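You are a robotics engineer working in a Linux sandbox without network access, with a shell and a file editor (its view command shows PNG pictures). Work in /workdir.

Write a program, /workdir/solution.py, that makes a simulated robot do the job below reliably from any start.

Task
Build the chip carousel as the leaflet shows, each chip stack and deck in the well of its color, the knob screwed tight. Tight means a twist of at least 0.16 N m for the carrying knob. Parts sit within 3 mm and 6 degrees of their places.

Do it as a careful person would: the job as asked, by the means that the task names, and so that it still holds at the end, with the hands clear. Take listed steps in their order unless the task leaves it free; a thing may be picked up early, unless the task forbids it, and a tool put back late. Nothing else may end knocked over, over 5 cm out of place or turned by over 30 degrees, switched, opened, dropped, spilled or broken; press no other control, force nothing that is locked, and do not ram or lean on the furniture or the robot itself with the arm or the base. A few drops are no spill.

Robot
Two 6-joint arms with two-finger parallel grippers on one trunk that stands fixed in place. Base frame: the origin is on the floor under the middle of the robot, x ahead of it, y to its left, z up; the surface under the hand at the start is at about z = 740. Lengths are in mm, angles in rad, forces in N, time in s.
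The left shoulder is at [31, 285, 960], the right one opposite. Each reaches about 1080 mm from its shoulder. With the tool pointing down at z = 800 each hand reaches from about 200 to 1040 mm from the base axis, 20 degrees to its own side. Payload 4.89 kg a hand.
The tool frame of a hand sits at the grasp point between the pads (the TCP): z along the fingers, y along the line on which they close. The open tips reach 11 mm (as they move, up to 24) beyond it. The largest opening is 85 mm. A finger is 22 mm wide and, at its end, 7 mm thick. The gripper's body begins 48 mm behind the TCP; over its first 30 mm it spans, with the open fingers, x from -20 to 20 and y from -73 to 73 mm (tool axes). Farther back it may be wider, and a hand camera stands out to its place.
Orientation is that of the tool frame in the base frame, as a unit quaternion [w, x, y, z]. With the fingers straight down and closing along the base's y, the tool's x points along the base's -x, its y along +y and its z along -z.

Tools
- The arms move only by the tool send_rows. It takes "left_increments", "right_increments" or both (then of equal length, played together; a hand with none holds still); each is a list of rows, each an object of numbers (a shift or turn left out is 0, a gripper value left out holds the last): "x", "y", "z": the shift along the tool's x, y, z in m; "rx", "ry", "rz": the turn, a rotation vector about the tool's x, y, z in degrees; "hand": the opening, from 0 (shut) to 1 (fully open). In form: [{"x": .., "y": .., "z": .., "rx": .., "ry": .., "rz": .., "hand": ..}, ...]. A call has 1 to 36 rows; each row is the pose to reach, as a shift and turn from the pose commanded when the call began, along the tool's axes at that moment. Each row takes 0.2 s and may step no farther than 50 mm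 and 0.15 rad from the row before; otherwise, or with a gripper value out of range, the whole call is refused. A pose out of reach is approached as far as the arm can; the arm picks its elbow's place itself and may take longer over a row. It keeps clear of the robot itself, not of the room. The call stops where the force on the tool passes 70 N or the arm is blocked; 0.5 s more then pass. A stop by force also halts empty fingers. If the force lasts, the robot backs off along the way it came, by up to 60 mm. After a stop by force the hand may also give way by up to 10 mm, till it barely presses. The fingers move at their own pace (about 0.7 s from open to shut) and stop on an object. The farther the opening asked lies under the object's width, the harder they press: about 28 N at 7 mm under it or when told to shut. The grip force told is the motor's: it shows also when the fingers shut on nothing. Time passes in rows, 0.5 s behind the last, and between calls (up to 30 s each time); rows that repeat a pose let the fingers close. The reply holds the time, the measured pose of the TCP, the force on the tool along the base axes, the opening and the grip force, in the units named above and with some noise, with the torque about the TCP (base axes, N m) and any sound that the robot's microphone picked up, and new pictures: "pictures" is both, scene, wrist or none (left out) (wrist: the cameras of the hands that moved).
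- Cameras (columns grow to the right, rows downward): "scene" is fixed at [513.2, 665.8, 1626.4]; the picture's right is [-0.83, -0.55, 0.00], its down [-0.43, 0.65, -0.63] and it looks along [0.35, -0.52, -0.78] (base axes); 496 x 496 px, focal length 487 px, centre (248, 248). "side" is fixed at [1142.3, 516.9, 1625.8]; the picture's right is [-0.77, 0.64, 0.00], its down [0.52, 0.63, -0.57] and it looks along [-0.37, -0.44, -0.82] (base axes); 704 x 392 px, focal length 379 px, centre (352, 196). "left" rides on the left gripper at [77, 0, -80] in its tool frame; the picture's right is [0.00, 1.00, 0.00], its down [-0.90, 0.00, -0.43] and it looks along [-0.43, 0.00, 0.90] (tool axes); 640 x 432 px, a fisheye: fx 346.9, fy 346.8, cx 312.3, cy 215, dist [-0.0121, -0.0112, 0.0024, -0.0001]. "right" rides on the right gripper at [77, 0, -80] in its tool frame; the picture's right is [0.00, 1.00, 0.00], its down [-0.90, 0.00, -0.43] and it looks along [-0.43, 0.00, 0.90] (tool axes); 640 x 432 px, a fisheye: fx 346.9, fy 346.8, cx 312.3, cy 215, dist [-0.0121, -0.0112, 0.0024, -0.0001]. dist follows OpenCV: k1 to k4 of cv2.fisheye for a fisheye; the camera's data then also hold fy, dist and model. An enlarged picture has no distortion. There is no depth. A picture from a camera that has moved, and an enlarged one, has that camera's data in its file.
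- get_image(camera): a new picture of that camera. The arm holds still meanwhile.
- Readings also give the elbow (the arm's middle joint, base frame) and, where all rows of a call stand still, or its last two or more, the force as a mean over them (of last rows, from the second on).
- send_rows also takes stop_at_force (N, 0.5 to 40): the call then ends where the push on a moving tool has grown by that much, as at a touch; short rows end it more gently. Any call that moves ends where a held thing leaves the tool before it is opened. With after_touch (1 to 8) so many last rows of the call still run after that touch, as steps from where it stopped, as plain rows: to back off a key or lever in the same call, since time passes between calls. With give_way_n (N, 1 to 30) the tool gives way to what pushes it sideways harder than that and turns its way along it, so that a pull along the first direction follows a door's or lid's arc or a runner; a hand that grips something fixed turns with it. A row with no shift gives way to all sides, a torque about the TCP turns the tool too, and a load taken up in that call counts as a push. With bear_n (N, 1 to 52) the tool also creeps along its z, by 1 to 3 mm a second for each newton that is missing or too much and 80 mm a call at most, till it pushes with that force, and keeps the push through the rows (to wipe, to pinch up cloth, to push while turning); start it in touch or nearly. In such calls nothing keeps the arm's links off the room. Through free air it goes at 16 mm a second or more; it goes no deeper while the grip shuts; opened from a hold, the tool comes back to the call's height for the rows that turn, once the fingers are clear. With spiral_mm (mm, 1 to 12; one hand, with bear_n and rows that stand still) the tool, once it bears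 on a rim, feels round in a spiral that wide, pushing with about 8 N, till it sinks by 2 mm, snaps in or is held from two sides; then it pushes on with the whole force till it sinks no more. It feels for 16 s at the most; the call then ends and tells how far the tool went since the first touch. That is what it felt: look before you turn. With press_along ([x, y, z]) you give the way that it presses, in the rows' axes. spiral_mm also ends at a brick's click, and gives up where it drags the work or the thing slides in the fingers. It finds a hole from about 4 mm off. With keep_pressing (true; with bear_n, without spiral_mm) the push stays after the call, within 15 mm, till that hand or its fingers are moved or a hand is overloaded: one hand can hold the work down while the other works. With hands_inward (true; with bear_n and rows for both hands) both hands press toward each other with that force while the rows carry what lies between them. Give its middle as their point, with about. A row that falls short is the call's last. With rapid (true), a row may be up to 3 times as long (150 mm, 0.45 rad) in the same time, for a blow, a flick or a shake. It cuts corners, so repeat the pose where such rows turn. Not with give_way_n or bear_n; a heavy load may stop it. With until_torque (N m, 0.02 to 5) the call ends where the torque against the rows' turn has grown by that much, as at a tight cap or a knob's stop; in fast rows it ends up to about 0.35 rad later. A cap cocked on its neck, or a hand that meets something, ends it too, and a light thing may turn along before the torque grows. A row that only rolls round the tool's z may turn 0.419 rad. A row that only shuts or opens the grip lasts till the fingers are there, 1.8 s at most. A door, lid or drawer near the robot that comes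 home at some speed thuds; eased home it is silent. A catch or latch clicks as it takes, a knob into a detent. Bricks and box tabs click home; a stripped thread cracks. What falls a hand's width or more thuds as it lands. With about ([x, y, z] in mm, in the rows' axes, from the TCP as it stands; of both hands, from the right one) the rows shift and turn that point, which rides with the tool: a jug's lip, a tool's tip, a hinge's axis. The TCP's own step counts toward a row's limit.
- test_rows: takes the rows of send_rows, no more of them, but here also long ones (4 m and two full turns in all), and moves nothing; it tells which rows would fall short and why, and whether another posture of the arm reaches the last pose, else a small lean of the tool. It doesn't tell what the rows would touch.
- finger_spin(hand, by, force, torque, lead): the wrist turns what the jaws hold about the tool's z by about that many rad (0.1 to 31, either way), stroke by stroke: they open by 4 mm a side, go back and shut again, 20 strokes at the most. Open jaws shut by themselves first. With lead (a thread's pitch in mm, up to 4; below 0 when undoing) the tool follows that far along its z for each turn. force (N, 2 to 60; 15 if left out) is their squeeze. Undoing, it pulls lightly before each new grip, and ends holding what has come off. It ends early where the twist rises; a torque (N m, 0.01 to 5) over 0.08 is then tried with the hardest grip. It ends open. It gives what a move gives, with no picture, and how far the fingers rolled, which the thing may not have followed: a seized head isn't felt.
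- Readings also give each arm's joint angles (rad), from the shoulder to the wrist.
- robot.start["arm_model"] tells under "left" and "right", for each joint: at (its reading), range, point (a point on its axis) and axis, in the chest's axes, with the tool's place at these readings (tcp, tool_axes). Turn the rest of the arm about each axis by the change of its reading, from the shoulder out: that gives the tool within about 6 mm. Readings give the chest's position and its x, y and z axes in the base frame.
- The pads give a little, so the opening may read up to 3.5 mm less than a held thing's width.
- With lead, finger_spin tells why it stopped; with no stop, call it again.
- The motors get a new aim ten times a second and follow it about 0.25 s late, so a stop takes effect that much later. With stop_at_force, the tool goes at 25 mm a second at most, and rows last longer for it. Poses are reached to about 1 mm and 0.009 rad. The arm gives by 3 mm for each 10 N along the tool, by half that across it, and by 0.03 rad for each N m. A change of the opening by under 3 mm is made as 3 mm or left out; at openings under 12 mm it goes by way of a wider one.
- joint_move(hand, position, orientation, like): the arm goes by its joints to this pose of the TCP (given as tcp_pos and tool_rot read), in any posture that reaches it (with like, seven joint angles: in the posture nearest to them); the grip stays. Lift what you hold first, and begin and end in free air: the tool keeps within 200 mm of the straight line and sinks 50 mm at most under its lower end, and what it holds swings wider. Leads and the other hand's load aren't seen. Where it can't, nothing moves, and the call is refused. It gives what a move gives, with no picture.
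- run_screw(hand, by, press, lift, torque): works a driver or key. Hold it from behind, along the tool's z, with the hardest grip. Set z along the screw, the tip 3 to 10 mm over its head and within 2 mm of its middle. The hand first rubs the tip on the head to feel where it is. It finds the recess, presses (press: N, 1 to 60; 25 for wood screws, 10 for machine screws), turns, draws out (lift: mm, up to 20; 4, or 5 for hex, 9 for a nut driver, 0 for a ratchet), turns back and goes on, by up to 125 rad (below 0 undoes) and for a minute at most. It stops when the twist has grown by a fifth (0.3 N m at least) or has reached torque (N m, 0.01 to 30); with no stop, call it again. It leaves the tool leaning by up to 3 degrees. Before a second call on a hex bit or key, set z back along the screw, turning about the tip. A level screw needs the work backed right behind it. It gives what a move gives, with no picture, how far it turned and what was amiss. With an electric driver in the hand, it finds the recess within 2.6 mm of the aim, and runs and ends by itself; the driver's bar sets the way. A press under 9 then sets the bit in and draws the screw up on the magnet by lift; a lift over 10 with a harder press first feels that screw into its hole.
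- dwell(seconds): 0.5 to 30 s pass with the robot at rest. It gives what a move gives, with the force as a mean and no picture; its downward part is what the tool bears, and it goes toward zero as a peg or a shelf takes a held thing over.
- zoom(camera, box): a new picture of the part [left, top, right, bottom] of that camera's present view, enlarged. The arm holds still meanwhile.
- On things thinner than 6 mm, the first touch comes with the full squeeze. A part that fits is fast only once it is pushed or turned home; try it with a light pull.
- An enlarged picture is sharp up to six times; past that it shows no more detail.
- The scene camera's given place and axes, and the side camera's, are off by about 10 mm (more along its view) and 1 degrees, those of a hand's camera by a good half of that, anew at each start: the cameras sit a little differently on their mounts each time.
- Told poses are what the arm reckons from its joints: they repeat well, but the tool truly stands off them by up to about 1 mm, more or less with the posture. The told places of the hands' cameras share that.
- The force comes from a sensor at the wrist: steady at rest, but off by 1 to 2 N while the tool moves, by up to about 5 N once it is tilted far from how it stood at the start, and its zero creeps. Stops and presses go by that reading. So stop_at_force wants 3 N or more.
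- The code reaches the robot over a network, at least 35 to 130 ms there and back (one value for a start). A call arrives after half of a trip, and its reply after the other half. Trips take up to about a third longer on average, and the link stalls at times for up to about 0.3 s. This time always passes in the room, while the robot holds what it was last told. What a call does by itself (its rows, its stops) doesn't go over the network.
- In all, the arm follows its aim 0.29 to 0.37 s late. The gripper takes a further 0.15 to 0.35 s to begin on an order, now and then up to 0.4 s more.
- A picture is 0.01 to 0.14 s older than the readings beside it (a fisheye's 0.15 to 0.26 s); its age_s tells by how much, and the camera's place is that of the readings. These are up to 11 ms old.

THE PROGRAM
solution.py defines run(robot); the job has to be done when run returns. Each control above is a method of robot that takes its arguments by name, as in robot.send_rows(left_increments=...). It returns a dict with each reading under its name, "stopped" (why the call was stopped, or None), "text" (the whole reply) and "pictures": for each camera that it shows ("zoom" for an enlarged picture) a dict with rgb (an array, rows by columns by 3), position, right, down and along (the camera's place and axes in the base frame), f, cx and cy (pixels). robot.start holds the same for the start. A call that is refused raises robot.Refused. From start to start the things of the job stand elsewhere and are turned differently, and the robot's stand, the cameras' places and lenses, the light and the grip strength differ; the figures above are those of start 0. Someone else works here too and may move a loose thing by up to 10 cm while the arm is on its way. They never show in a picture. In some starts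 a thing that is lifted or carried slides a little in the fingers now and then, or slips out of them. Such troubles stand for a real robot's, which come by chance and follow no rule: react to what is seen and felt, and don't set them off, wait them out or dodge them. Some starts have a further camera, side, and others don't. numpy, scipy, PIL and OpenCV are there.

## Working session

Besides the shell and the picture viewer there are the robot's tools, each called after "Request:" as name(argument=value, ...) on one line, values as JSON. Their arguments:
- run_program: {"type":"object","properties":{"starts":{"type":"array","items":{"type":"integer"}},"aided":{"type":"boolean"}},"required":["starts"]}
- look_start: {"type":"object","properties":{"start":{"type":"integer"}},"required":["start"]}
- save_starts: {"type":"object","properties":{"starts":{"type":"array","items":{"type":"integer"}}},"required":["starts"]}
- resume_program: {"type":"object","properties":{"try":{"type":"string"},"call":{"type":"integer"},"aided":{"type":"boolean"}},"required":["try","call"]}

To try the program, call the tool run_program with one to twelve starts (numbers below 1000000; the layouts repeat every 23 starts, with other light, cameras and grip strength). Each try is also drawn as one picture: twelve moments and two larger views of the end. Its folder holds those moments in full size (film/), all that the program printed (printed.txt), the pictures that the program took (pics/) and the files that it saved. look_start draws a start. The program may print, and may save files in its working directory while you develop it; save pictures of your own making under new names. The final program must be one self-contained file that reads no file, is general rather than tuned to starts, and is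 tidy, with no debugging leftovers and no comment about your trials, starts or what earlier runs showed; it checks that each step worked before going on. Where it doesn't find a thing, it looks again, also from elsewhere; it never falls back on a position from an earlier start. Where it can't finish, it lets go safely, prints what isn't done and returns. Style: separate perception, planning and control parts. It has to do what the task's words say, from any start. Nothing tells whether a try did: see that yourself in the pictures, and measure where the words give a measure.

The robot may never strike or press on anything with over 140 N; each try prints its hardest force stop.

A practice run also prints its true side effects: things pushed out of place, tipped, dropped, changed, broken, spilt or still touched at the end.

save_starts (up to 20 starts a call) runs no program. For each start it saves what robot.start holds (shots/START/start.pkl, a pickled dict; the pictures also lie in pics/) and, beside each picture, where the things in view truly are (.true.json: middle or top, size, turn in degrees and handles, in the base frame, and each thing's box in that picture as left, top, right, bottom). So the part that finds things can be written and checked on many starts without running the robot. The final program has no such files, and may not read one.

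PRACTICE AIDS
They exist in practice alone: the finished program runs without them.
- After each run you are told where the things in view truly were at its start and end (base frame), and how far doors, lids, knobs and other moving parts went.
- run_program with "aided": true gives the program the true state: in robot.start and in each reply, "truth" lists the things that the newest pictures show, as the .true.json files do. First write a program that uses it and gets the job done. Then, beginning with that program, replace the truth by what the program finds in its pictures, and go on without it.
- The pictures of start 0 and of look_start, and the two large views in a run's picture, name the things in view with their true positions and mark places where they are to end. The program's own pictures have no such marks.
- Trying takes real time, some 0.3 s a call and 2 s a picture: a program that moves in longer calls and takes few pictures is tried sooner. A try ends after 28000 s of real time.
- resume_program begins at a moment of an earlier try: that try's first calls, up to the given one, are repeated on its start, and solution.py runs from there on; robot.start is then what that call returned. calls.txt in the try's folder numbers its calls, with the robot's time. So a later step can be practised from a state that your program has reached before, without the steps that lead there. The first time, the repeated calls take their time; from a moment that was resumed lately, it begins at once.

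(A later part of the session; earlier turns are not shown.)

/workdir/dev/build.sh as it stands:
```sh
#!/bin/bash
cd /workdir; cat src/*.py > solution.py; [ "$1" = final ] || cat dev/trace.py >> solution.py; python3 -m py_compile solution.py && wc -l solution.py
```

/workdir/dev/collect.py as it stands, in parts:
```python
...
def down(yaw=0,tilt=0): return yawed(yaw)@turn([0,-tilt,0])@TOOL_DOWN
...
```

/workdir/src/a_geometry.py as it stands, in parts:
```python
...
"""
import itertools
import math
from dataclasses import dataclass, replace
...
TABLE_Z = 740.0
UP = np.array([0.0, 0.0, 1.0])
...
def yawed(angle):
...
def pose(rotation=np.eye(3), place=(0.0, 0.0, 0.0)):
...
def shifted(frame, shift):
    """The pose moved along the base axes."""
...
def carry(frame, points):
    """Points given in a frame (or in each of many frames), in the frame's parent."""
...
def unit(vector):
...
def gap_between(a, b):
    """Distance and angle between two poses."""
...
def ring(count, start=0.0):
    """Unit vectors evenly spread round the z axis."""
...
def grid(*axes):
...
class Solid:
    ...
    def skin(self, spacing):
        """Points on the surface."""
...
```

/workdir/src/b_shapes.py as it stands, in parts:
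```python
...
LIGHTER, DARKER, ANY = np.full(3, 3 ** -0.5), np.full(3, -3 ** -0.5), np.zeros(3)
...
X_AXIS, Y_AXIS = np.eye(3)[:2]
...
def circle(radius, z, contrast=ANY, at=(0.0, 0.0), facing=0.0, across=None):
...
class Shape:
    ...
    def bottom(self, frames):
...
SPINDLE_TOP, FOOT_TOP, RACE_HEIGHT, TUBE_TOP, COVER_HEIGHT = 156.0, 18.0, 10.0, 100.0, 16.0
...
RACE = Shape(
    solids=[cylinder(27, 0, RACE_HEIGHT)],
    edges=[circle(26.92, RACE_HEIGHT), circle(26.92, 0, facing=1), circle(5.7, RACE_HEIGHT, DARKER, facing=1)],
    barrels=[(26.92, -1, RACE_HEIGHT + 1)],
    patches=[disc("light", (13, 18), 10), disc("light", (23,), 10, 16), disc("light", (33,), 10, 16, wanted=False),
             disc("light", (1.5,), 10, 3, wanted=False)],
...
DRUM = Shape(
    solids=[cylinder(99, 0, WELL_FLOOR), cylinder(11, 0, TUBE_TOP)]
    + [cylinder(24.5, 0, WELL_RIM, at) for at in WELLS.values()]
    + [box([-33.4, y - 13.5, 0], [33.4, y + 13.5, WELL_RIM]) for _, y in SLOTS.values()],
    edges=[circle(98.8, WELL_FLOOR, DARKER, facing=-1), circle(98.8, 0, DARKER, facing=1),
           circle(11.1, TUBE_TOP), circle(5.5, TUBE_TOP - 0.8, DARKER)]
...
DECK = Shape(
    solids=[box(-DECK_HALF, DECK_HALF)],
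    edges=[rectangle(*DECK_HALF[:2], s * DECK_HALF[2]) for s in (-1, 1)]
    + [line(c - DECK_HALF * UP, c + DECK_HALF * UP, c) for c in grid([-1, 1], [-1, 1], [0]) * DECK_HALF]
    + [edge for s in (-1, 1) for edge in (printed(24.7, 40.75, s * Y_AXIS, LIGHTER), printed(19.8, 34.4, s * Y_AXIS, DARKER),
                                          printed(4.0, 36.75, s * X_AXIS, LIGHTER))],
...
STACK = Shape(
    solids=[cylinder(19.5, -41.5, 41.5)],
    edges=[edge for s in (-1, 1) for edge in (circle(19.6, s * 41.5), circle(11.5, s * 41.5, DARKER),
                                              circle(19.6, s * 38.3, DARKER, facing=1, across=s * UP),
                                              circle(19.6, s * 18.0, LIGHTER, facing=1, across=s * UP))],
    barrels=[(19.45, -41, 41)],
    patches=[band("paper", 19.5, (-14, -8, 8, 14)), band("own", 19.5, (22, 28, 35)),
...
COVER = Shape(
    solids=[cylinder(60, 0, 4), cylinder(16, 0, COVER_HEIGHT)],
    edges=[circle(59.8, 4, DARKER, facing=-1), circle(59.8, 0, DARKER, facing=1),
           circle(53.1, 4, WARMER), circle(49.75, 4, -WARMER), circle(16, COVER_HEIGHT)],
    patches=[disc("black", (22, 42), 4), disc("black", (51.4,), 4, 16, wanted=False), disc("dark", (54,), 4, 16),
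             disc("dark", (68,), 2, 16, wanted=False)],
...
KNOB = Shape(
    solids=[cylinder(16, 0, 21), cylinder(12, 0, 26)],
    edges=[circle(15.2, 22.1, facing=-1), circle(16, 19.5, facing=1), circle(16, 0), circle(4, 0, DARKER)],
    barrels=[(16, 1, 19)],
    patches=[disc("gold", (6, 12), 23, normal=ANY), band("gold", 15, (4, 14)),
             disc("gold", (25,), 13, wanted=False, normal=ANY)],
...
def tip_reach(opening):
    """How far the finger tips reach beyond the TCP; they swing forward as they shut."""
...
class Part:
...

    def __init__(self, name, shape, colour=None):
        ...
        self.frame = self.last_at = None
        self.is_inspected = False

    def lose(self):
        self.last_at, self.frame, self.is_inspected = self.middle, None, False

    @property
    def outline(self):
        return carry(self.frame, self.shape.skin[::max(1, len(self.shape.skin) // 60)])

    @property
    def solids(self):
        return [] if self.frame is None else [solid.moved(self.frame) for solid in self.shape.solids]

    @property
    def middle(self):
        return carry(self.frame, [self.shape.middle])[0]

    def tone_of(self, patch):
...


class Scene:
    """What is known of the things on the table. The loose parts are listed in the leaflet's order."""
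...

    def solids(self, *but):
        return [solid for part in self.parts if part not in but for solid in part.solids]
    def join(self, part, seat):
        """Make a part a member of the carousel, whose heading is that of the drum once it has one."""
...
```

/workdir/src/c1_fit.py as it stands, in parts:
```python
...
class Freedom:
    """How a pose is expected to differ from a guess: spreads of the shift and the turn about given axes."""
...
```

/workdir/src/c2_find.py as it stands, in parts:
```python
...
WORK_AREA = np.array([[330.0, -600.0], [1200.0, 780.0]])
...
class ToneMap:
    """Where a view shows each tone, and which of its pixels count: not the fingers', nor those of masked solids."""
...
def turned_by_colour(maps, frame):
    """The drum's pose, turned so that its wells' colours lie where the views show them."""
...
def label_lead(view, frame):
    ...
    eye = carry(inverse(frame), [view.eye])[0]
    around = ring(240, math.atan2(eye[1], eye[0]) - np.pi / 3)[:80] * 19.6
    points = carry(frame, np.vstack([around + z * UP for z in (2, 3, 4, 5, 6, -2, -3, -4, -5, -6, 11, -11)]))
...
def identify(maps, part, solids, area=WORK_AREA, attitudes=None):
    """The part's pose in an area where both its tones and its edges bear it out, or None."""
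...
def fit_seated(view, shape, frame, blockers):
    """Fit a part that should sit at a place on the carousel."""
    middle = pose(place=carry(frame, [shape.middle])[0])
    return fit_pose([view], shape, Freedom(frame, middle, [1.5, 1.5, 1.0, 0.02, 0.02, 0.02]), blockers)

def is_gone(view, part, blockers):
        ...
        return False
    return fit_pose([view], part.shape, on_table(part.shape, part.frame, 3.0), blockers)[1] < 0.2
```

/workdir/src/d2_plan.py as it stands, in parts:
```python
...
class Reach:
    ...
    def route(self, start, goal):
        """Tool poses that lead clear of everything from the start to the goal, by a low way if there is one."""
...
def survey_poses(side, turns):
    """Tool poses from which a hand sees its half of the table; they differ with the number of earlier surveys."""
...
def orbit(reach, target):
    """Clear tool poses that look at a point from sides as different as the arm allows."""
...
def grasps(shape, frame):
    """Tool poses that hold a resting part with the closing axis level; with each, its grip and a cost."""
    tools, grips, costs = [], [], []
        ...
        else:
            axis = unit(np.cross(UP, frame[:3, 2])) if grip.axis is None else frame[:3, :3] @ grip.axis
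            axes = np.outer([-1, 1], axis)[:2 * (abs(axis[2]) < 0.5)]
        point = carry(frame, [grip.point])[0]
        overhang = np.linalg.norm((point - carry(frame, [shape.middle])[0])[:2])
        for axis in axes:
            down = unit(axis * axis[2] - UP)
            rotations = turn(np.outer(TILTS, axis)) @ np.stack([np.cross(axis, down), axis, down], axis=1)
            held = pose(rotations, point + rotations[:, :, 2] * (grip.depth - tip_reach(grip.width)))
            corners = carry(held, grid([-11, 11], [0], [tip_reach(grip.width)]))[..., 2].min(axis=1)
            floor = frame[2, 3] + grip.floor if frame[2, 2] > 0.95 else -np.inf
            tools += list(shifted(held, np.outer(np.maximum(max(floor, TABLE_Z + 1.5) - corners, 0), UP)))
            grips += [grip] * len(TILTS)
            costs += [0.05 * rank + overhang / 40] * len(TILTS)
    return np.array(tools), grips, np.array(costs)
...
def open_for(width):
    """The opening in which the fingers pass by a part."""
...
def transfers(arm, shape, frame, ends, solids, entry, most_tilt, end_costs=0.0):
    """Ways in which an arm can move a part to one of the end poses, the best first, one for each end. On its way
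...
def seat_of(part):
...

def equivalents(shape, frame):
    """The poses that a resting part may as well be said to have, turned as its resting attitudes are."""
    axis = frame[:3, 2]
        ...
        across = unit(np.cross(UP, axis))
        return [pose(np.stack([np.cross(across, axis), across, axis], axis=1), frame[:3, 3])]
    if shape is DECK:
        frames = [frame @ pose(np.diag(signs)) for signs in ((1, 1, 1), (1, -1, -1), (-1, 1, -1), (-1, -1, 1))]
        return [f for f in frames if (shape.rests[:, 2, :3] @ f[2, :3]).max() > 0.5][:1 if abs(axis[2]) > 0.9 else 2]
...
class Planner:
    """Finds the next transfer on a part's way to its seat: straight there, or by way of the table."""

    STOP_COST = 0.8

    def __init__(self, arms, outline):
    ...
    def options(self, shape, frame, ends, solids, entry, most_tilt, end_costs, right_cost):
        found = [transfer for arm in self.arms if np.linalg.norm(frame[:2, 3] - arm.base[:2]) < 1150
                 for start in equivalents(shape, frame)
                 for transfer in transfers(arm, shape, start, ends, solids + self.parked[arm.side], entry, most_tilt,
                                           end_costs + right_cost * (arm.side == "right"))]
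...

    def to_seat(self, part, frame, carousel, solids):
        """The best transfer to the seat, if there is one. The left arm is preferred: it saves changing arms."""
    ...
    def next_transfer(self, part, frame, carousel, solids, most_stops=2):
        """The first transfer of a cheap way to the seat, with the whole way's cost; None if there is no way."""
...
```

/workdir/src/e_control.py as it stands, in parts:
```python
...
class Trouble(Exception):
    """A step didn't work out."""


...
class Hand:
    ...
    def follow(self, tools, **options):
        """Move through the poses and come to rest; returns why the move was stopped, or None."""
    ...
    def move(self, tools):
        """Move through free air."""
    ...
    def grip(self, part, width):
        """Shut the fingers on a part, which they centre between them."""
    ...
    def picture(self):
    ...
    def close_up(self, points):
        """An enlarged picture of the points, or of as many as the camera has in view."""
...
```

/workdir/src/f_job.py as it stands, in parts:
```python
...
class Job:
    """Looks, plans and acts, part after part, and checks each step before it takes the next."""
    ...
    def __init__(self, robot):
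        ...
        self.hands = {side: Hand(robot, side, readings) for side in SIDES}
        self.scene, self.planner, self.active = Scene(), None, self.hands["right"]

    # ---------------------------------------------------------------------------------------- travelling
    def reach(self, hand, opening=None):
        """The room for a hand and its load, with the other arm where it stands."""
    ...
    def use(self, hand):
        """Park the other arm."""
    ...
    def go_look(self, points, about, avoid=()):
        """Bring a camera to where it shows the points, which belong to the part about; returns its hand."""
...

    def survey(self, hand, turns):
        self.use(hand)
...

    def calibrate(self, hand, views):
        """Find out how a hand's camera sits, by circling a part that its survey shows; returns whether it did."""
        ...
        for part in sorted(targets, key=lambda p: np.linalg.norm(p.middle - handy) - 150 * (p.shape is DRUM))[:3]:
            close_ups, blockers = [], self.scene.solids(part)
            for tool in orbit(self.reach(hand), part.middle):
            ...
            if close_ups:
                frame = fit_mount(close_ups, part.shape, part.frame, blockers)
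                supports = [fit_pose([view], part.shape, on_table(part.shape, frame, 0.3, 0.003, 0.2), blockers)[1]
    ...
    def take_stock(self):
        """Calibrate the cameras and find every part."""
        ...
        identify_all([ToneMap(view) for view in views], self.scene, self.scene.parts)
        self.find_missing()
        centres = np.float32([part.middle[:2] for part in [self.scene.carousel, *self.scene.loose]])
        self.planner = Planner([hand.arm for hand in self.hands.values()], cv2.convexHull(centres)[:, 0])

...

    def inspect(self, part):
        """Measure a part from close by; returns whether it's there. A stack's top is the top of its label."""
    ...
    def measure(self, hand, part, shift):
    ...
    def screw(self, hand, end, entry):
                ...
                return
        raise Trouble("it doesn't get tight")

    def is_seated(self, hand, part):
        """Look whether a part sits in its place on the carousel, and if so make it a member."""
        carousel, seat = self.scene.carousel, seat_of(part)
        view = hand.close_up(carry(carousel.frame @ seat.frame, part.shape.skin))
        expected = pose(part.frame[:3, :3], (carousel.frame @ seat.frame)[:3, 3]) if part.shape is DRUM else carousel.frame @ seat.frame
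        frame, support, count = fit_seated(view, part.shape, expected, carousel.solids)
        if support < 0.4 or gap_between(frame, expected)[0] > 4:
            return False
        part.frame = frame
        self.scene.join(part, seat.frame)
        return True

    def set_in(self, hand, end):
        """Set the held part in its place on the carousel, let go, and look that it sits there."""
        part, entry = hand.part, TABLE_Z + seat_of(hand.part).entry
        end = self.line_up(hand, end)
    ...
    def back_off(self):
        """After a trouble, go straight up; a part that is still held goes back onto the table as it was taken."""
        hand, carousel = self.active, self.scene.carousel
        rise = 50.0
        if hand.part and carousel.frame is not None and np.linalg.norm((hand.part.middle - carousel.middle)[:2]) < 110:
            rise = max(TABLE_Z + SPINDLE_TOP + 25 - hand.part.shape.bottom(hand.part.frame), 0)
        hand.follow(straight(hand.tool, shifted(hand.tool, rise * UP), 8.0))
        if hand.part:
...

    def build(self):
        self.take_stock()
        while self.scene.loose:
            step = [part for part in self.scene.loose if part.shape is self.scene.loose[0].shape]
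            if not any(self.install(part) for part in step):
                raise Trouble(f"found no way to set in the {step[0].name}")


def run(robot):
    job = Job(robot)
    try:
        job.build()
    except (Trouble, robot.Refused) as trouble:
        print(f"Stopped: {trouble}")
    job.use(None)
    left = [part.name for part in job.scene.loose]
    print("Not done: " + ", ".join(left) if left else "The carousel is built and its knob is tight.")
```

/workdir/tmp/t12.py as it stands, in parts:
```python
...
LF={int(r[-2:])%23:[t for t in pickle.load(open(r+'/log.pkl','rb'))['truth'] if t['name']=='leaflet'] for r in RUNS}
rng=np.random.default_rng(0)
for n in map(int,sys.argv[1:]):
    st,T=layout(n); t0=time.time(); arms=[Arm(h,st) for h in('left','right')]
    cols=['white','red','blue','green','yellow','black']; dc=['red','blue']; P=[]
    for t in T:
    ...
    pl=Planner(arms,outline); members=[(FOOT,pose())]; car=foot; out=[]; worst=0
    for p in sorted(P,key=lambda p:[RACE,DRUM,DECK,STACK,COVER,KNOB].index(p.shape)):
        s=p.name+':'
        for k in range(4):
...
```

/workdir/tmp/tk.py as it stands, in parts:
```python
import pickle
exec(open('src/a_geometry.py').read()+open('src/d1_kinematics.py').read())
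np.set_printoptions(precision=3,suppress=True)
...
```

```bash
cd /workdir; python3 - <<'E'
import re
def sub(f,a,b):
    s=open(f).read(); assert s.count(a)==1,(f,a,s.count(a)); open(f,'w').write(s.replace(a,b))
f='src/b_shapes.py'
sub(f,'''(circle(19.6, s * 41.5), circle(11.5, s * 41.5, DARKER),
                                              circle(19.6, s * 38.3, DARKER, facing=1, across=s * UP),
                                              circle(19.6, s * 18.0, LIGHTER, facing=1, across=s * UP))],
    barrels=[(19.45, -41, 41)],''','''(circle(19.9, s * 41.5), circle(11.8, s * 41.5, DARKER),
                                              circle(19.9, s * 38.3, DARKER, facing=1, across=s * UP),
                                              circle(19.95, s * 18.0, LIGHTER, facing=1, across=s * UP))],
    barrels=[(19.92, -41, 41)],''')
sub('src/c2_find.py','[:80] * 19.6','[:80] * 19.95')
f='src/d2_plan.py'
sub(f,'''    """Tool poses that hold a resting part with the closing axis level; with each, its grip and a cost."""''','''    """Tool poses that hold a resting part, tilted about the closing axis; with each, its grip and a cost."""''')
sub(f,'''            axis = unit(np.cross(UP, frame[:3, 2])) if grip.axis is None else frame[:3, :3] @ grip.axis
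''','''            axis = frame[:3, :3] @ (Y_AXIS if grip.axis is None else grip.axis)
''')
sub(f,'''        for axis in axes:
            down''','''        tips = np.vstack([grid([-11, 11], [-7 - width / 2, 7 + width / 2], [tip_reach(width)])
                          for width in (grip.width, open_for(grip.width))])
        floor = max(TABLE_Z + 1.5, frame[2, 3] + grip.floor if frame[2, 2] > 0.95 else 0)
        for axis in axes:
            down''')
sub(f,'''            corners = carry(held, grid([-11, 11], [0], [tip_reach(grip.width)]))[..., 2].min(axis=1)
            floor = frame[2, 3] + grip.floor if frame[2, 2] > 0.95 else -np.inf
            tools += list(shifted(held, np.outer(np.maximum(max(floor, TABLE_Z + 1.5) - corners, 0), UP)))
''','''            too_low = np.maximum(floor - carry(held, tips)[..., 2].min(axis=1), 0)
            tools += list(shifted(held, np.outer(too_low, down / down[2])))
''')
sub(f,'''[0.05 * rank + overhang / 40]''','''[0.05 * rank + overhang / 40 + 3 * axis[2] ** 2]''')
sub(f,'''def equivalents(shape, frame):
    """The poses that a resting part may as well be said to have, turned as its resting attitudes are."""''','''def equivalents(shape, frame, is_far):
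    """The poses that a resting part may as well be said to have, turned as its resting attitudes are. A round part
    that lies far off may also count as rolled, so that the hand leans round it."""''')
sub(f,'''        return [pose(np.stack([np.cross(across, axis), across, axis], axis=1), frame[:3, 3])]
''','''        level = pose(np.stack([np.cross(across, axis), across, axis], axis=1), frame[:3, 3])
        return [level @ pose(yawed(roll)) for roll in ((0.0, -0.22, 0.22, -0.42, 0.42) if is_far else (0.0,))]
''')
sub(f,'''        found = [transfer for arm in self.arms if np.linalg.norm(frame[:2, 3] - arm.base[:2]) < 1150
                 for start in equivalents(shape, frame)
''','''        distances = [np.linalg.norm(frame[:2, 3] - arm.base[:2]) for arm in self.arms]
        found = [transfer for arm, distance in zip(self.arms, distances) if distance < 1170
                 for start in equivalents(shape, frame, min(distances) > 860)
''')
E
cat tmp/t11.py | head -20; (python3 tmp/t12.py 0 1 2 3 4 5 6 7 8 9 10 > tmp/o1 2>&1 & python3 tmp/t12.py 11 12 13 14 15 16 17 18 19 20 21 22 > tmp/o2 2>&1; wait); cat tmp/o1 tmp/o2
```

```text
exec(open('/workdir/dev/data.py').read())
import json
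def layout(n):
    st=pickle.load(open(f'/workdir/shots/{n}/start.pkl','rb')); T={}
    for f in glob.glob(f'/workdir/shots/{n}/**/*.true.json',recursive=True):
        j=json.load(open(f)); j=j if isinstance(j,list) else j.get('things',j)
        for t in j: T[t['name'],tuple(t['centre'])]=t
    return st,list(T.values())
if __name__=='__main__':
    print(len(hand_points(55)))
    for n in range(23):
        st,T=layout(n); print(n,len(T),[t['centre'][:2] for t in T if t['name'] in('leaflet','carousel foot')],end=' | ')
0 14s/2 race:L40/40 drum:L0/0 deck:L20/20 deck:R0/0>L10/10 stac:L30/60>L0/0 stac:L40/50>L10/10 stac:R50/40>L0/0 stac:L40/50>L0/0 stac:L40/50>L0/0 stac:R37/55>L10/10 cove:L0/0 knob:L30/30>L0/0
1 16s/2 race:L40/40 drum:L0/0 deck:L0/0 deck:L10/10 stac:L40/50>L0/0 stac:R42/50>L0/0 stac:R45/45>L20/20 stac:R35/55>L10/10 stac:L35/55>L0/0 stac:L50/40>L0/0 cove:L0/0 knob:L0/0
2 24s/2 race:L40/40 drum:L0/0 deck:L0/0 deck:R0/0 stac:L40/50>L0/0 stac:L45/45>L0/0 stac:R40/50>L0/0 stac:R40/50>L0/0 stac:L30/60>L0/0 stac:L30/60>L0/0 cove:L0/0 knob:L0/0
3 35s/10 race:L40/40 drum:L0/0 deck:L0/0 deck:L0/0 stac:L45/45>L0/0 stac:L20/20>L40/50>L0/0 stac:L35/55>L0/0 stac:L40/50>L0/0 stac:L38/60>L0/0 stac:R10/10>L45/45>L0/0 cove:L0/0 knob:L0/0
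4 20s/4 race:L40/40 drum:L0/0 deck:L0/0 deck:L20/20 stac:L30/60>L0/0 stac:L40/50>L0/0 stac:L32/60>L0/0 stac:L10/10>L45/45>L0/0 stac:L45/45>L0/0 stac:L40/50>L0/0 cove:L0/0 knob:L0/0
5 17s/2 race:L40/40 drum:L0/0 deck:R10/10 deck:L0/0 stac:R40/50>L0/0 stac:L38/60>L0/0 stac:L35/55>L0/0 stac:L30/60>L0/0 stac:L40/50>L0/0 stac:R35/55>L0/0 cove:L0/0 knob:L10/10>L0/0
6 17s/4 race:L40/40 drum:L0/0 deck:L0/0 deck:L0/0 stac:L45/45>L0/0 stac:R30/60>L0/0 stac:L30/60>L0/0 stac:L0/0>L45/45>L0/0 stac:L45/45>L0/0 stac:L45/45>L0/0 cove:L0/0 knob:L0/0
7 17s/5 race:L40/40 drum:L0/0 deck:L0/0 deck:R0/0>L0/0 stac:R35/55>L10/10 stac:R40/50>L10/10 stac:R13/0>L50/40>L0/0 stac:L30/60>L0/0 stac:R30/60>L10/10 stac:L50/40>L0/0 cove:L20/20 knob:R0/0
8 17s/4 race:L40/40 drum:L0/0 deck:L20/20 deck:R20/20>L0/0 stac:R35/55>L10/10 stac:R40/50>L10/10 stac:L40/50>L0/0 stac:L24/0>L45/45>L0/0 stac:L45/45>L0/0 stac:L20/20>L40/50>L0/0 cove:L10/10 knob:L0/0
9 24s/8 race:L40/40 drum:L0/0 deck:L10/10 deck:L10/10 stac:L40/50>L0/0 stac:L42/55>L0/0 stac:L45/45>L0/0 stac:R38/60>L0/0 stac:R40/50>L0/0 stac:R40/50>L0/0 cove:L0/0 knob:L0/0
10 21s/7 race:L40/40 drum:L0/0 deck:L0/0 deck:L0/0 stac:L45/45>L0/0 stac:R30/60>L0/0 stac:L45/45>L0/0 stac:L40/50>L0/0 stac:L16/10>L45/45>L0/0 stac:R40/50>L0/0 cove:L0/0 knob:L0/0
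11 20s/5 race:L40/40 drum:L0/0 deck:L10/10 deck:L0/0 stac:R10/10>L50/40>L0/0 stac:R40/50>L0/0 stac:R40/50>L0/0 stac:L32/60>L0/0 stac:L40/50>L0/0 stac:L30/60>L0/0 cove:L10/10 knob:L20/20>L0/0
12 18s/2 race:L40/40 drum:L0/0 deck:L0/0 deck:L20/20 stac:L30/60>L0/0 stac:R50/40>L0/0 stac:L40/50>L0/0 stac:R38/60>L0/0 stac:L40/50>L0/0 stac:L30/60>L0/0 cove:L0/0 knob:L0/0
13 16s/2 race:L40/40 drum:L0/0 deck:L0/0 deck:R0/0 stac:R40/50>L0/0 stac:R45/45>L0/0 stac:R30/60>L10/10 stac:R32/60>L10/10 stac:L40/50>L0/0 stac:L40/50>L0/0 cove:L0/0 knob:L0/0
14 22s/4 race:L40/40 drum:L0/0 deck:L10/10 deck:L0/0 stac:L35/55>L0/0 stac:R30/60>L10/10 stac:L40/50>L0/0 stac:L40/50>L0/0 stac:R35/55>L0/0 stac:R30/60>L0/0 cove:L0/0 knob:L0/0
15 29s/5 race:L40/40 drum:L0/0 deck:R30/30>L0/0 deck:L0/0 stac:L35/55>L0/0 stac:L0/0>L45/45>L0/0 stac:R37/55>L10/10 stac:R38/30>R40/50>L10/10 stac:L45/45>L0/0 stac:L16/10>L45/45>L0/0 cove:L10/10 knob:R0/0>L0/0
16 33s/10 race:L40/40 drum:L0/0 deck:L0/0 deck:L0/0 stac:L40/50>L0/0 stac:L45/45>L0/0 stac:L45/45>L0/0 stac:R35/55>L0/0 stac:L40/50>L0/0 stac:L10/10>L45/45>L0/0 cove:L0/0 knob:L0/0
17 22s/5 race:L40/40 drum:L0/0 deck:R50/50>L0/0 deck:L0/0 stac:L40/50>L0/0 stac:L24/0>L45/45>L0/0 stac:L40/50>L0/0 stac:L45/45>L0/0 stac:L30/60>L0/0 stac:L40/50>L0/0 cove:L10/10 knob:R10/10>L0/0
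18 31s/8 race:L40/40 drum:L0/0 deck:L0/0 deck:L0/0 stac:L0/0>L45/45>L0/0 stac:L24/20>L45/45>L0/0 stac:R42/50>L0/0 stac:L16/10>L45/45>L0/0 stac:R40/50>L0/0 stac:FAIL[882. 188.] cove:L0/0 knob:L0/0
19 22s/4 race:L40/40 drum:L0/0 deck:L20/20 deck:L10/10 stac:L30/60>L0/0 stac:L40/50>L0/0 stac:L0/0>L45/45>L0/0 stac:L45/45>L0/0 stac:R30/60>L0/0 stac:L30/60>L0/0 cove:L0/0 knob:L0/0
20 18s/4 race:L40/40 drum:L0/0 deck:R20/20 deck:L0/0 stac:L40/50>L0/0 stac:L20/20>L45/45>L0/0 stac:R40/50>L0/0 stac:L40/50>L10/10 stac:R35/55>L0/0 stac:L10/10>L45/45>L0/0 cove:L10/10 knob:L10/10>L0/0
21 17s/5 race:L40/40 drum:L0/0 deck:L20/20 deck:L0/0 stac:L40/50>L0/0 stac:L45/45>L0/0 stac:R37/55>L0/0 stac:R45/45>L0/0 stac:L30/60>L0/0 stac:L10/10>L50/40>L0/0 cove:L0/0 knob:L10/10>L0/0
22 20s/6 race:L40/40 drum:L0/0 deck:L0/0 deck:L0/0 stac:R35/55>L0/0 stac:R40/50>L10/10 stac:R40/50>L0/0 stac:R45/45>L0/0 stac:R0/0>R45/45>L0/0 stac:L46/45>L0/0 cove:L0/0 knob:L0/0
```

```bash
cd /workdir; cat > tmp/t21.py <<'E'
__name__='x'; exec(open('/workdir/tmp/t11.py').read())
st,T=layout(int(sys.argv[1]))
for t in T: print(t['name'],t['centre'],t['yaw'])
E
python3 tmp/t21.py 18; python3 dev/mont.py 2 600 1 shots/18/pics/*scene.png shots/18/pics/*left.png
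```

```text
carousel foot [749.0, 203.0, 818.0] -89.0
ball race [589.0, 276.0, 745.0] 153.0
chip stack [747.0, 50.0, 760.0] -33.0
chip stack [956.0, -12.0, 760.0] 41.0
chip stack [931.0, -137.0, 760.0] 12.0
chip stack [970.0, 119.0, 760.0] -34.0
chip stack [698.0, -187.0, 760.0] 18.0
chip stack [882.0, 188.0, 760.0] 138.0
card deck [548.0, -43.0, 785.0] -26.0
card deck [867.0, 8.0, 785.0] -103.0
chip drum [694.0, 462.0, 790.0] 95.0
deck cover [926.0, 347.0, 748.0] -78.0
carrying knob [893.0, 93.0, 753.0] -176.0
```

View /workdir/tmp/a.png

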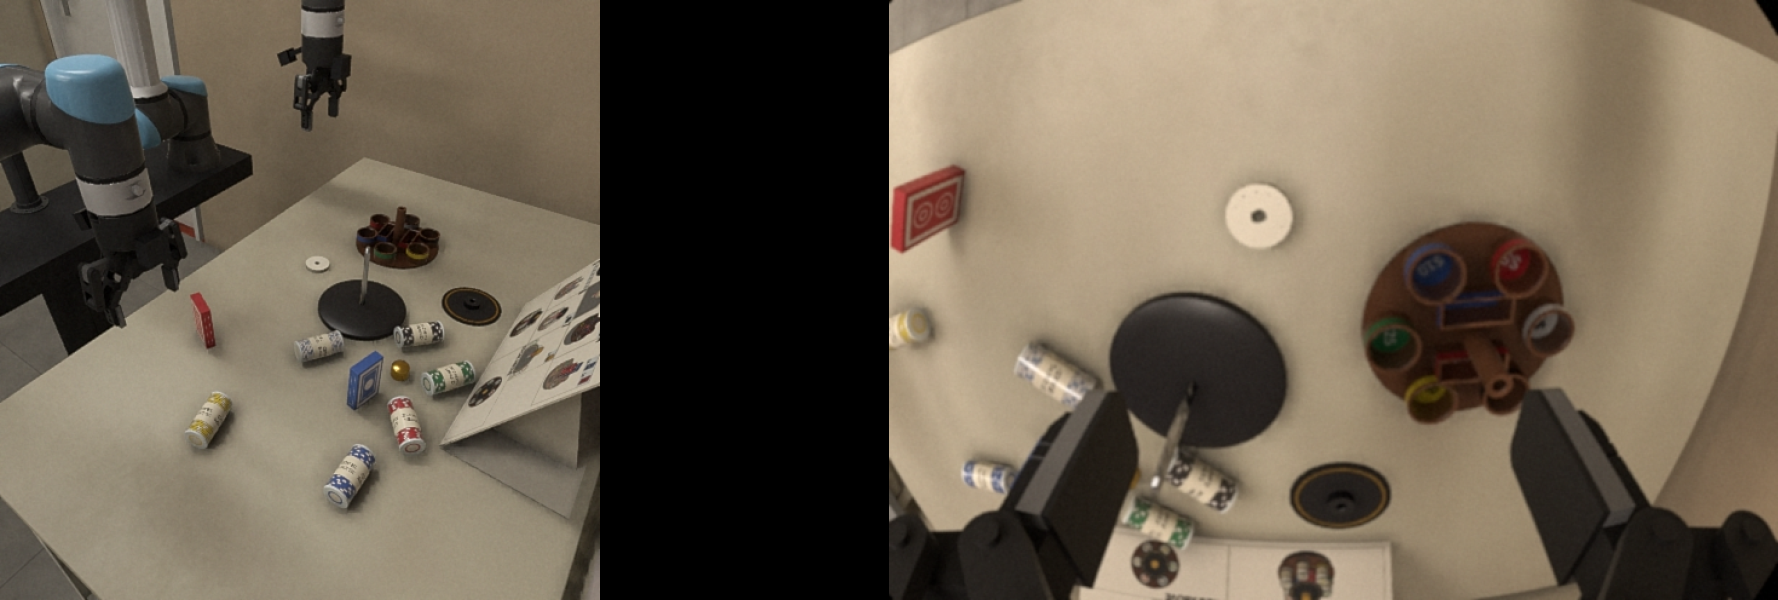

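```bash
cd /workdir; cat > dev/ed.py <<'E'
def sub(f,a,b):
    f='/workdir/'+f; s=open(f).read(); assert s.count(a)==1,(f,a,s.count(a)); open(f,'w').write(s.replace(a,b))
def between(f,a,b,new):
    """replace from the start of a up to (not including) b"""
    f='/workdir/'+f; s=open(f).read(); assert s.count(a)==1,(f,a,s.count(a)); i=s.index(a); j=len(s) if b is None else s.index(b,i+1); open(f,'w').write(s[:i]+new+s[j:])
E
python3 - <<'E'
exec(open('/workdir/dev/ed.py').read())
f='src/d2_plan.py'
between(f,'def equivalents(','    if shape is DECK:\n        frames','''def equivalents(shape, frame):
    """The poses that a resting part may as well be said to have, turned as its resting attitudes are. A round part
    that lies may also count as rolled, so that the hand leans round it; the plainest poses come first."""
    axis = frame[:3, 2]
    if shape.is_round and abs(axis[2]) < 0.95:
        across = unit(np.cross(UP, axis))
        level = pose(np.stack([np.cross(across, axis), across, axis], axis=1), frame[:3, 3])
        return [level @ pose(yawed(roll)) for roll in (0.0, -0.22, 0.22, -0.42, 0.42)]
''')
between(f,'        distances = [np.linalg','    def to_seat','''        found = []
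        for start in equivalents(shape, frame):
            if shape.is_round and any(transfer.cost < self.FAIR_COST for transfer in found):
                break
            found += [transfer for arm in self.arms if np.linalg.norm(frame[:2, 3] - arm.base[:2]) < 1170
                      for transfer in transfers(arm, shape, start, ends, solids + self.parked[arm.side], entry, most_tilt,
                                                end_costs + right_cost * (arm.side == "right"))]
        return sorted(found, key=lambda transfer: transfer.cost)

''')
sub(f,'    STOP_COST = 0.8\n','    STOP_COST, FAIR_COST = 0.8, 3.5\n')
sub('tmp/t12.py','rng=np.random.default_rng(0)',"rng=np.random.default_rng(int(os.environ.get('SEED',0)))")
sub('tmp/t12.py',"dc=['red','blue']; P=[]","dc=['red','blue']; P=[]; rng.shuffle(cols); rng.shuffle(dc)")
sub('tmp/t12.py',"key=lambda p:[RACE,DRUM,DECK,STACK,COVER,KNOB].index(p.shape))","key=lambda p:([RACE,DRUM,DECK,STACK,COVER,KNOB].index(p.shape),np.linalg.norm(p.middle-foot.middle)))")
sub('tmp/t12.py',"s=p.name+':'","s=p.name[:2]+':'")
E
(SEED=1 python3 tmp/t12.py $(seq 0 22) > tmp/o1 2>&1 & SEED=2 python3 tmp/t12.py $(seq 22 -1 0) > tmp/o2 2>&1; wait); cat tmp/o1 tmp/o2 | awk '{printf "%s %s; ", $1, $2}'; echo; grep -h -E 'FAIL|NOROUTE|Error' tmp/o1 tmp/o2; grep -h '^18 ' tmp/o1 tmp/o2
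```

```text
0 15s/2; 1 13s/2; 2 22s/2; 3 23s/7; 4 18s/2; 5 15s/2; 6 25s/7; 7 15s/5; 8 17s/4; 9 16s/2; 10 20s/7; 11 12s/2; 12 16s/2; 13 13s/1; 14 24s/6; 15 21s/4; 16 28s/6; 17 15s/2; 18 16s/2; 19 31s/8; 20 19s/4; 21 17s/2; 22 27s/7; 22 20s/2; 21 18s/2; 20 16s/3; 19 24s/7; 18 17s/2; 17 15s/3; 16 23s/6; 15 20s/4; 14 16s/2; 13 15s/2; 12 16s/2; 11 13s/2; 10 23s/6; 9 17s/2; 8 19s/4; 7 17s/6; 6 22s/4; 5 18s/2; 4 20s/5; 3 31s/7; 2 25s/3; 1 15s/2; 0 15s/2; 
18 16s/2 ra:L40/40 dr:L0/0 de:L0/0 de:L0/0 st:L32/60>L0/0 st:L40/50>L0/0 st:L32/60>L0/0 st:L30/60>L0/0 st:R35/55>L0/0 st:L35/55>L0/0 co:L0/0 kn:L0/0
18 17s/2 ra:L40/40 dr:L0/0 de:L0/0 de:L0/0 st:L32/60>L0/0 st:L38/60>L0/0 st:L32/60>L0/0 st:L30/60>L0/0 st:R32/60>L0/0 st:L35/55>L0/0 co:L0/0 kn:L0/0
```

```bash
cd /workdir; python3 - <<'E'
exec(open('/workdir/dev/ed.py').read())
f='src/f_job.py'
sub(f,'''        self.scene, self.planner, self.active = Scene(), None, self.hands["right"]
''','''        self.scene, self.active = Scene(), self.hands["right"]
        self.planner = self.taken_from = None
''')
between(f,'    def survey(self','    def calibrate','''    def tour(self, hand, tools):
        """Go to each of the poses to which there is a clear way."""
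        self.use(hand)
        for tool in tools:
            path = self.reach(hand).route(hand.tool, tool)
            if path is not None:
                hand.move(path)
                yield tool

    def survey(self, hand, turns):
        return [hand.picture() for _ in self.tour(hand, survey_poses(hand.side, turns))]

''')
between(f,'            close_ups, blockers = [], self','                frame = fit_mount','''            blockers, points = self.scene.solids(part), part.middle + 1.25 * (part.outline - part.middle)
            close_ups = [hand.close_up(points) for _ in self.tour(hand, orbit(self.reach(hand), part.middle))]
            if len(close_ups) > 4:
''')
between(f,'        self.find_missing()\n        centres','    def inspect','''        self.find_missing(self.scene.carousel)
        centres = np.float32([part.middle[:2] for part in [self.scene.carousel, *self.scene.loose] if part.frame is not None])
        self.planner = Planner([hand.arm for hand in self.hands.values()], cv2.convexHull(centres)[:, 0])

    def find_missing(self, wanted):
        """Look for the parts whose places aren't known. One that was sought in vain waits until it is wanted."""
        for part in [self.scene.carousel, *self.scene.loose]:
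            if part.frame is None and (part is wanted or not part.was_sought):
                part.was_sought = not self.find(part)
        if self.scene.carousel.frame is None:
            raise DeadEnd("the carousel isn't to be seen")

    def find(self, part):
        """Look for a part in its seat, round where it was last, then everywhere; returns whether it was found."""
        scene, last_at, maps, tried = self.scene, part.last_at, [], []
        if part in scene.step and last_at is not None and scene.is_over_carousel(last_at):
            hand = self.go_look(carry(scene.carousel.frame @ seat_of(part).frame, part.shape.skin[::4]), part)
            self.measure(hand, scene.carousel, 3.0)
            if self.is_seated(hand, part):
                return True
        for turns in range(0 if last_at is not None else 3, 5):
            if turns < 3:
                hand = self.go_look(last_at * [1, 1, 0] + ring(12) * 90 + (TABLE_Z + 20) * UP, part, tried)
                tried.append(hand.tool)
                maps, area = maps + [ToneMap(hand.picture(), scene.leaflet.solids)], last_at[:2] + [[-170], [170]]
            else:
                hands = sorted(self.hands.values(), key=lambda hand: hand is not self.active)
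                views = [view for hand in hands for view in self.survey(hand, turns + 1)]
                maps, area = [ToneMap(view, scene.leaflet.solids) for view in views], WORK_AREA
            part.frame = identify(maps, part, scene.solids(part), area)
            if part.frame is not None and self.inspect(part):
                return True
        return False

''')
between(f,'    def is_seated','    def set_in','''    def is_seated(self, hand, part):
        """Look whether a part sits in its place on the carousel, and if so make it a member."""
        carousel, seat = self.scene.carousel, seat_of(part)
        expected = carousel.frame @ seat.frame
        if part.shape is DRUM:
            expected = turned_by_colour([ToneMap(hand.picture())], expected)
        view = hand.close_up(carry(expected, part.shape.skin))
        frame, support, count = fit_seated(view, part.shape, expected, carousel.solids)
        if support < 0.5 or count < 20 or gap_between(frame, expected)[0] > 5:
            return False
        part.frame = frame
        self.scene.join(part, seat.frame)
        return True

''')
between(f,'        hand, carousel = self.active, self.scene.carousel\n        rise','        hand.follow(straight','''        hand, rise = self.active, 50.0
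        if hand.part and self.scene.is_over_carousel(hand.part.middle):
            rise = max(TABLE_Z + SPINDLE_TOP + 25 - hand.part.shape.bottom(hand.part.frame), 0)
''')
sub(f,'''                self.find_missing()
                transfer = self.planner.next_transfer(part, part.frame, self.scene.carousel.frame, self.scene.solids(part))
''','''                self.find_missing(part)
                if part.frame is None or part not in self.scene.loose:
                    return part not in self.scene.loose
                transfer = self.planner.next_transfer(part, part.frame, self.scene.carousel.frame, self.scene.solids(part))
''')
between(f,'    def build(self)',None,'''    def build(self):
        self.take_stock()
        while self.scene.loose:
            if not any(self.install(part) for part in self.scene.step):
                raise DeadEnd(f"found no way to set in the {self.scene.step[0].name}")

    def withdraw(self):
        """Set down what is still held and take both hands away."""
        for step in (self.back_off, self.back_off):
            if self.active.part:
                with contextlib.suppress(Trouble):
                    step()
        self.use(None)


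def run(robot):
    job = Job(robot)
    for step in (job.build, job.withdraw):
        try:
            step()
        except (Trouble, DeadEnd, robot.Refused) as reason:
            print(f"Stopped: {reason}")
    left = [part.name for part in job.scene.loose]
    print("Not done: " + ", ".join(left) if left else "The carousel is built and its knob is tight.")
''')
sub(f,'''        raise Trouble("it doesn't get tight")''','''        raise DeadEnd("the knob doesn't get tight")''')
sub('src/a_geometry.py','import itertools\n','import contextlib\nimport itertools\n')
sub('src/e_control.py','''    """A step didn't work out."""
''','''    """A step didn't work out; it may be tried again."""


class DeadEnd(Exception):
    """There is no way to go on."""
''')
f='src/b_shapes.py'
sub(f,"        self.is_inspected = False\n\n    def lose","        self.is_inspected = self.was_sought = False\n\n    def lose")
sub(f,'''    def solids(self, *but):''','''    @property
    def step(self):
        """The loose parts of the leaflet's next step; those come first that the filled carousel would hem in most."""
        def distance(part):
            return np.inf if part.frame is None or self.carousel.frame is None else gap_between(part.frame, self.carousel.frame)[0]

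        return sorted((part for part in self.loose if part.shape is self.loose[0].shape), key=distance)

    def is_over_carousel(self, point):
        return self.carousel.frame is not None and np.linalg.norm((point - self.carousel.middle)[:2]) < 110

    def solids(self, *but):''')
f='src/c2_find.py'
sub(f,"Freedom(frame, middle, [1.5, 1.5, 1.0, 0.02, 0.02, 0.02]), blockers)","Freedom(frame, middle, [1.5, 1.5, 1.0, 0.02, 0.02, 0.04 * (shape is DRUM)]), blockers)")
sub(f,"blockers)[1] < 0.2","blockers)[1] < 0.3")
E
dev/build.sh
```

```text
1930 solution.py
```

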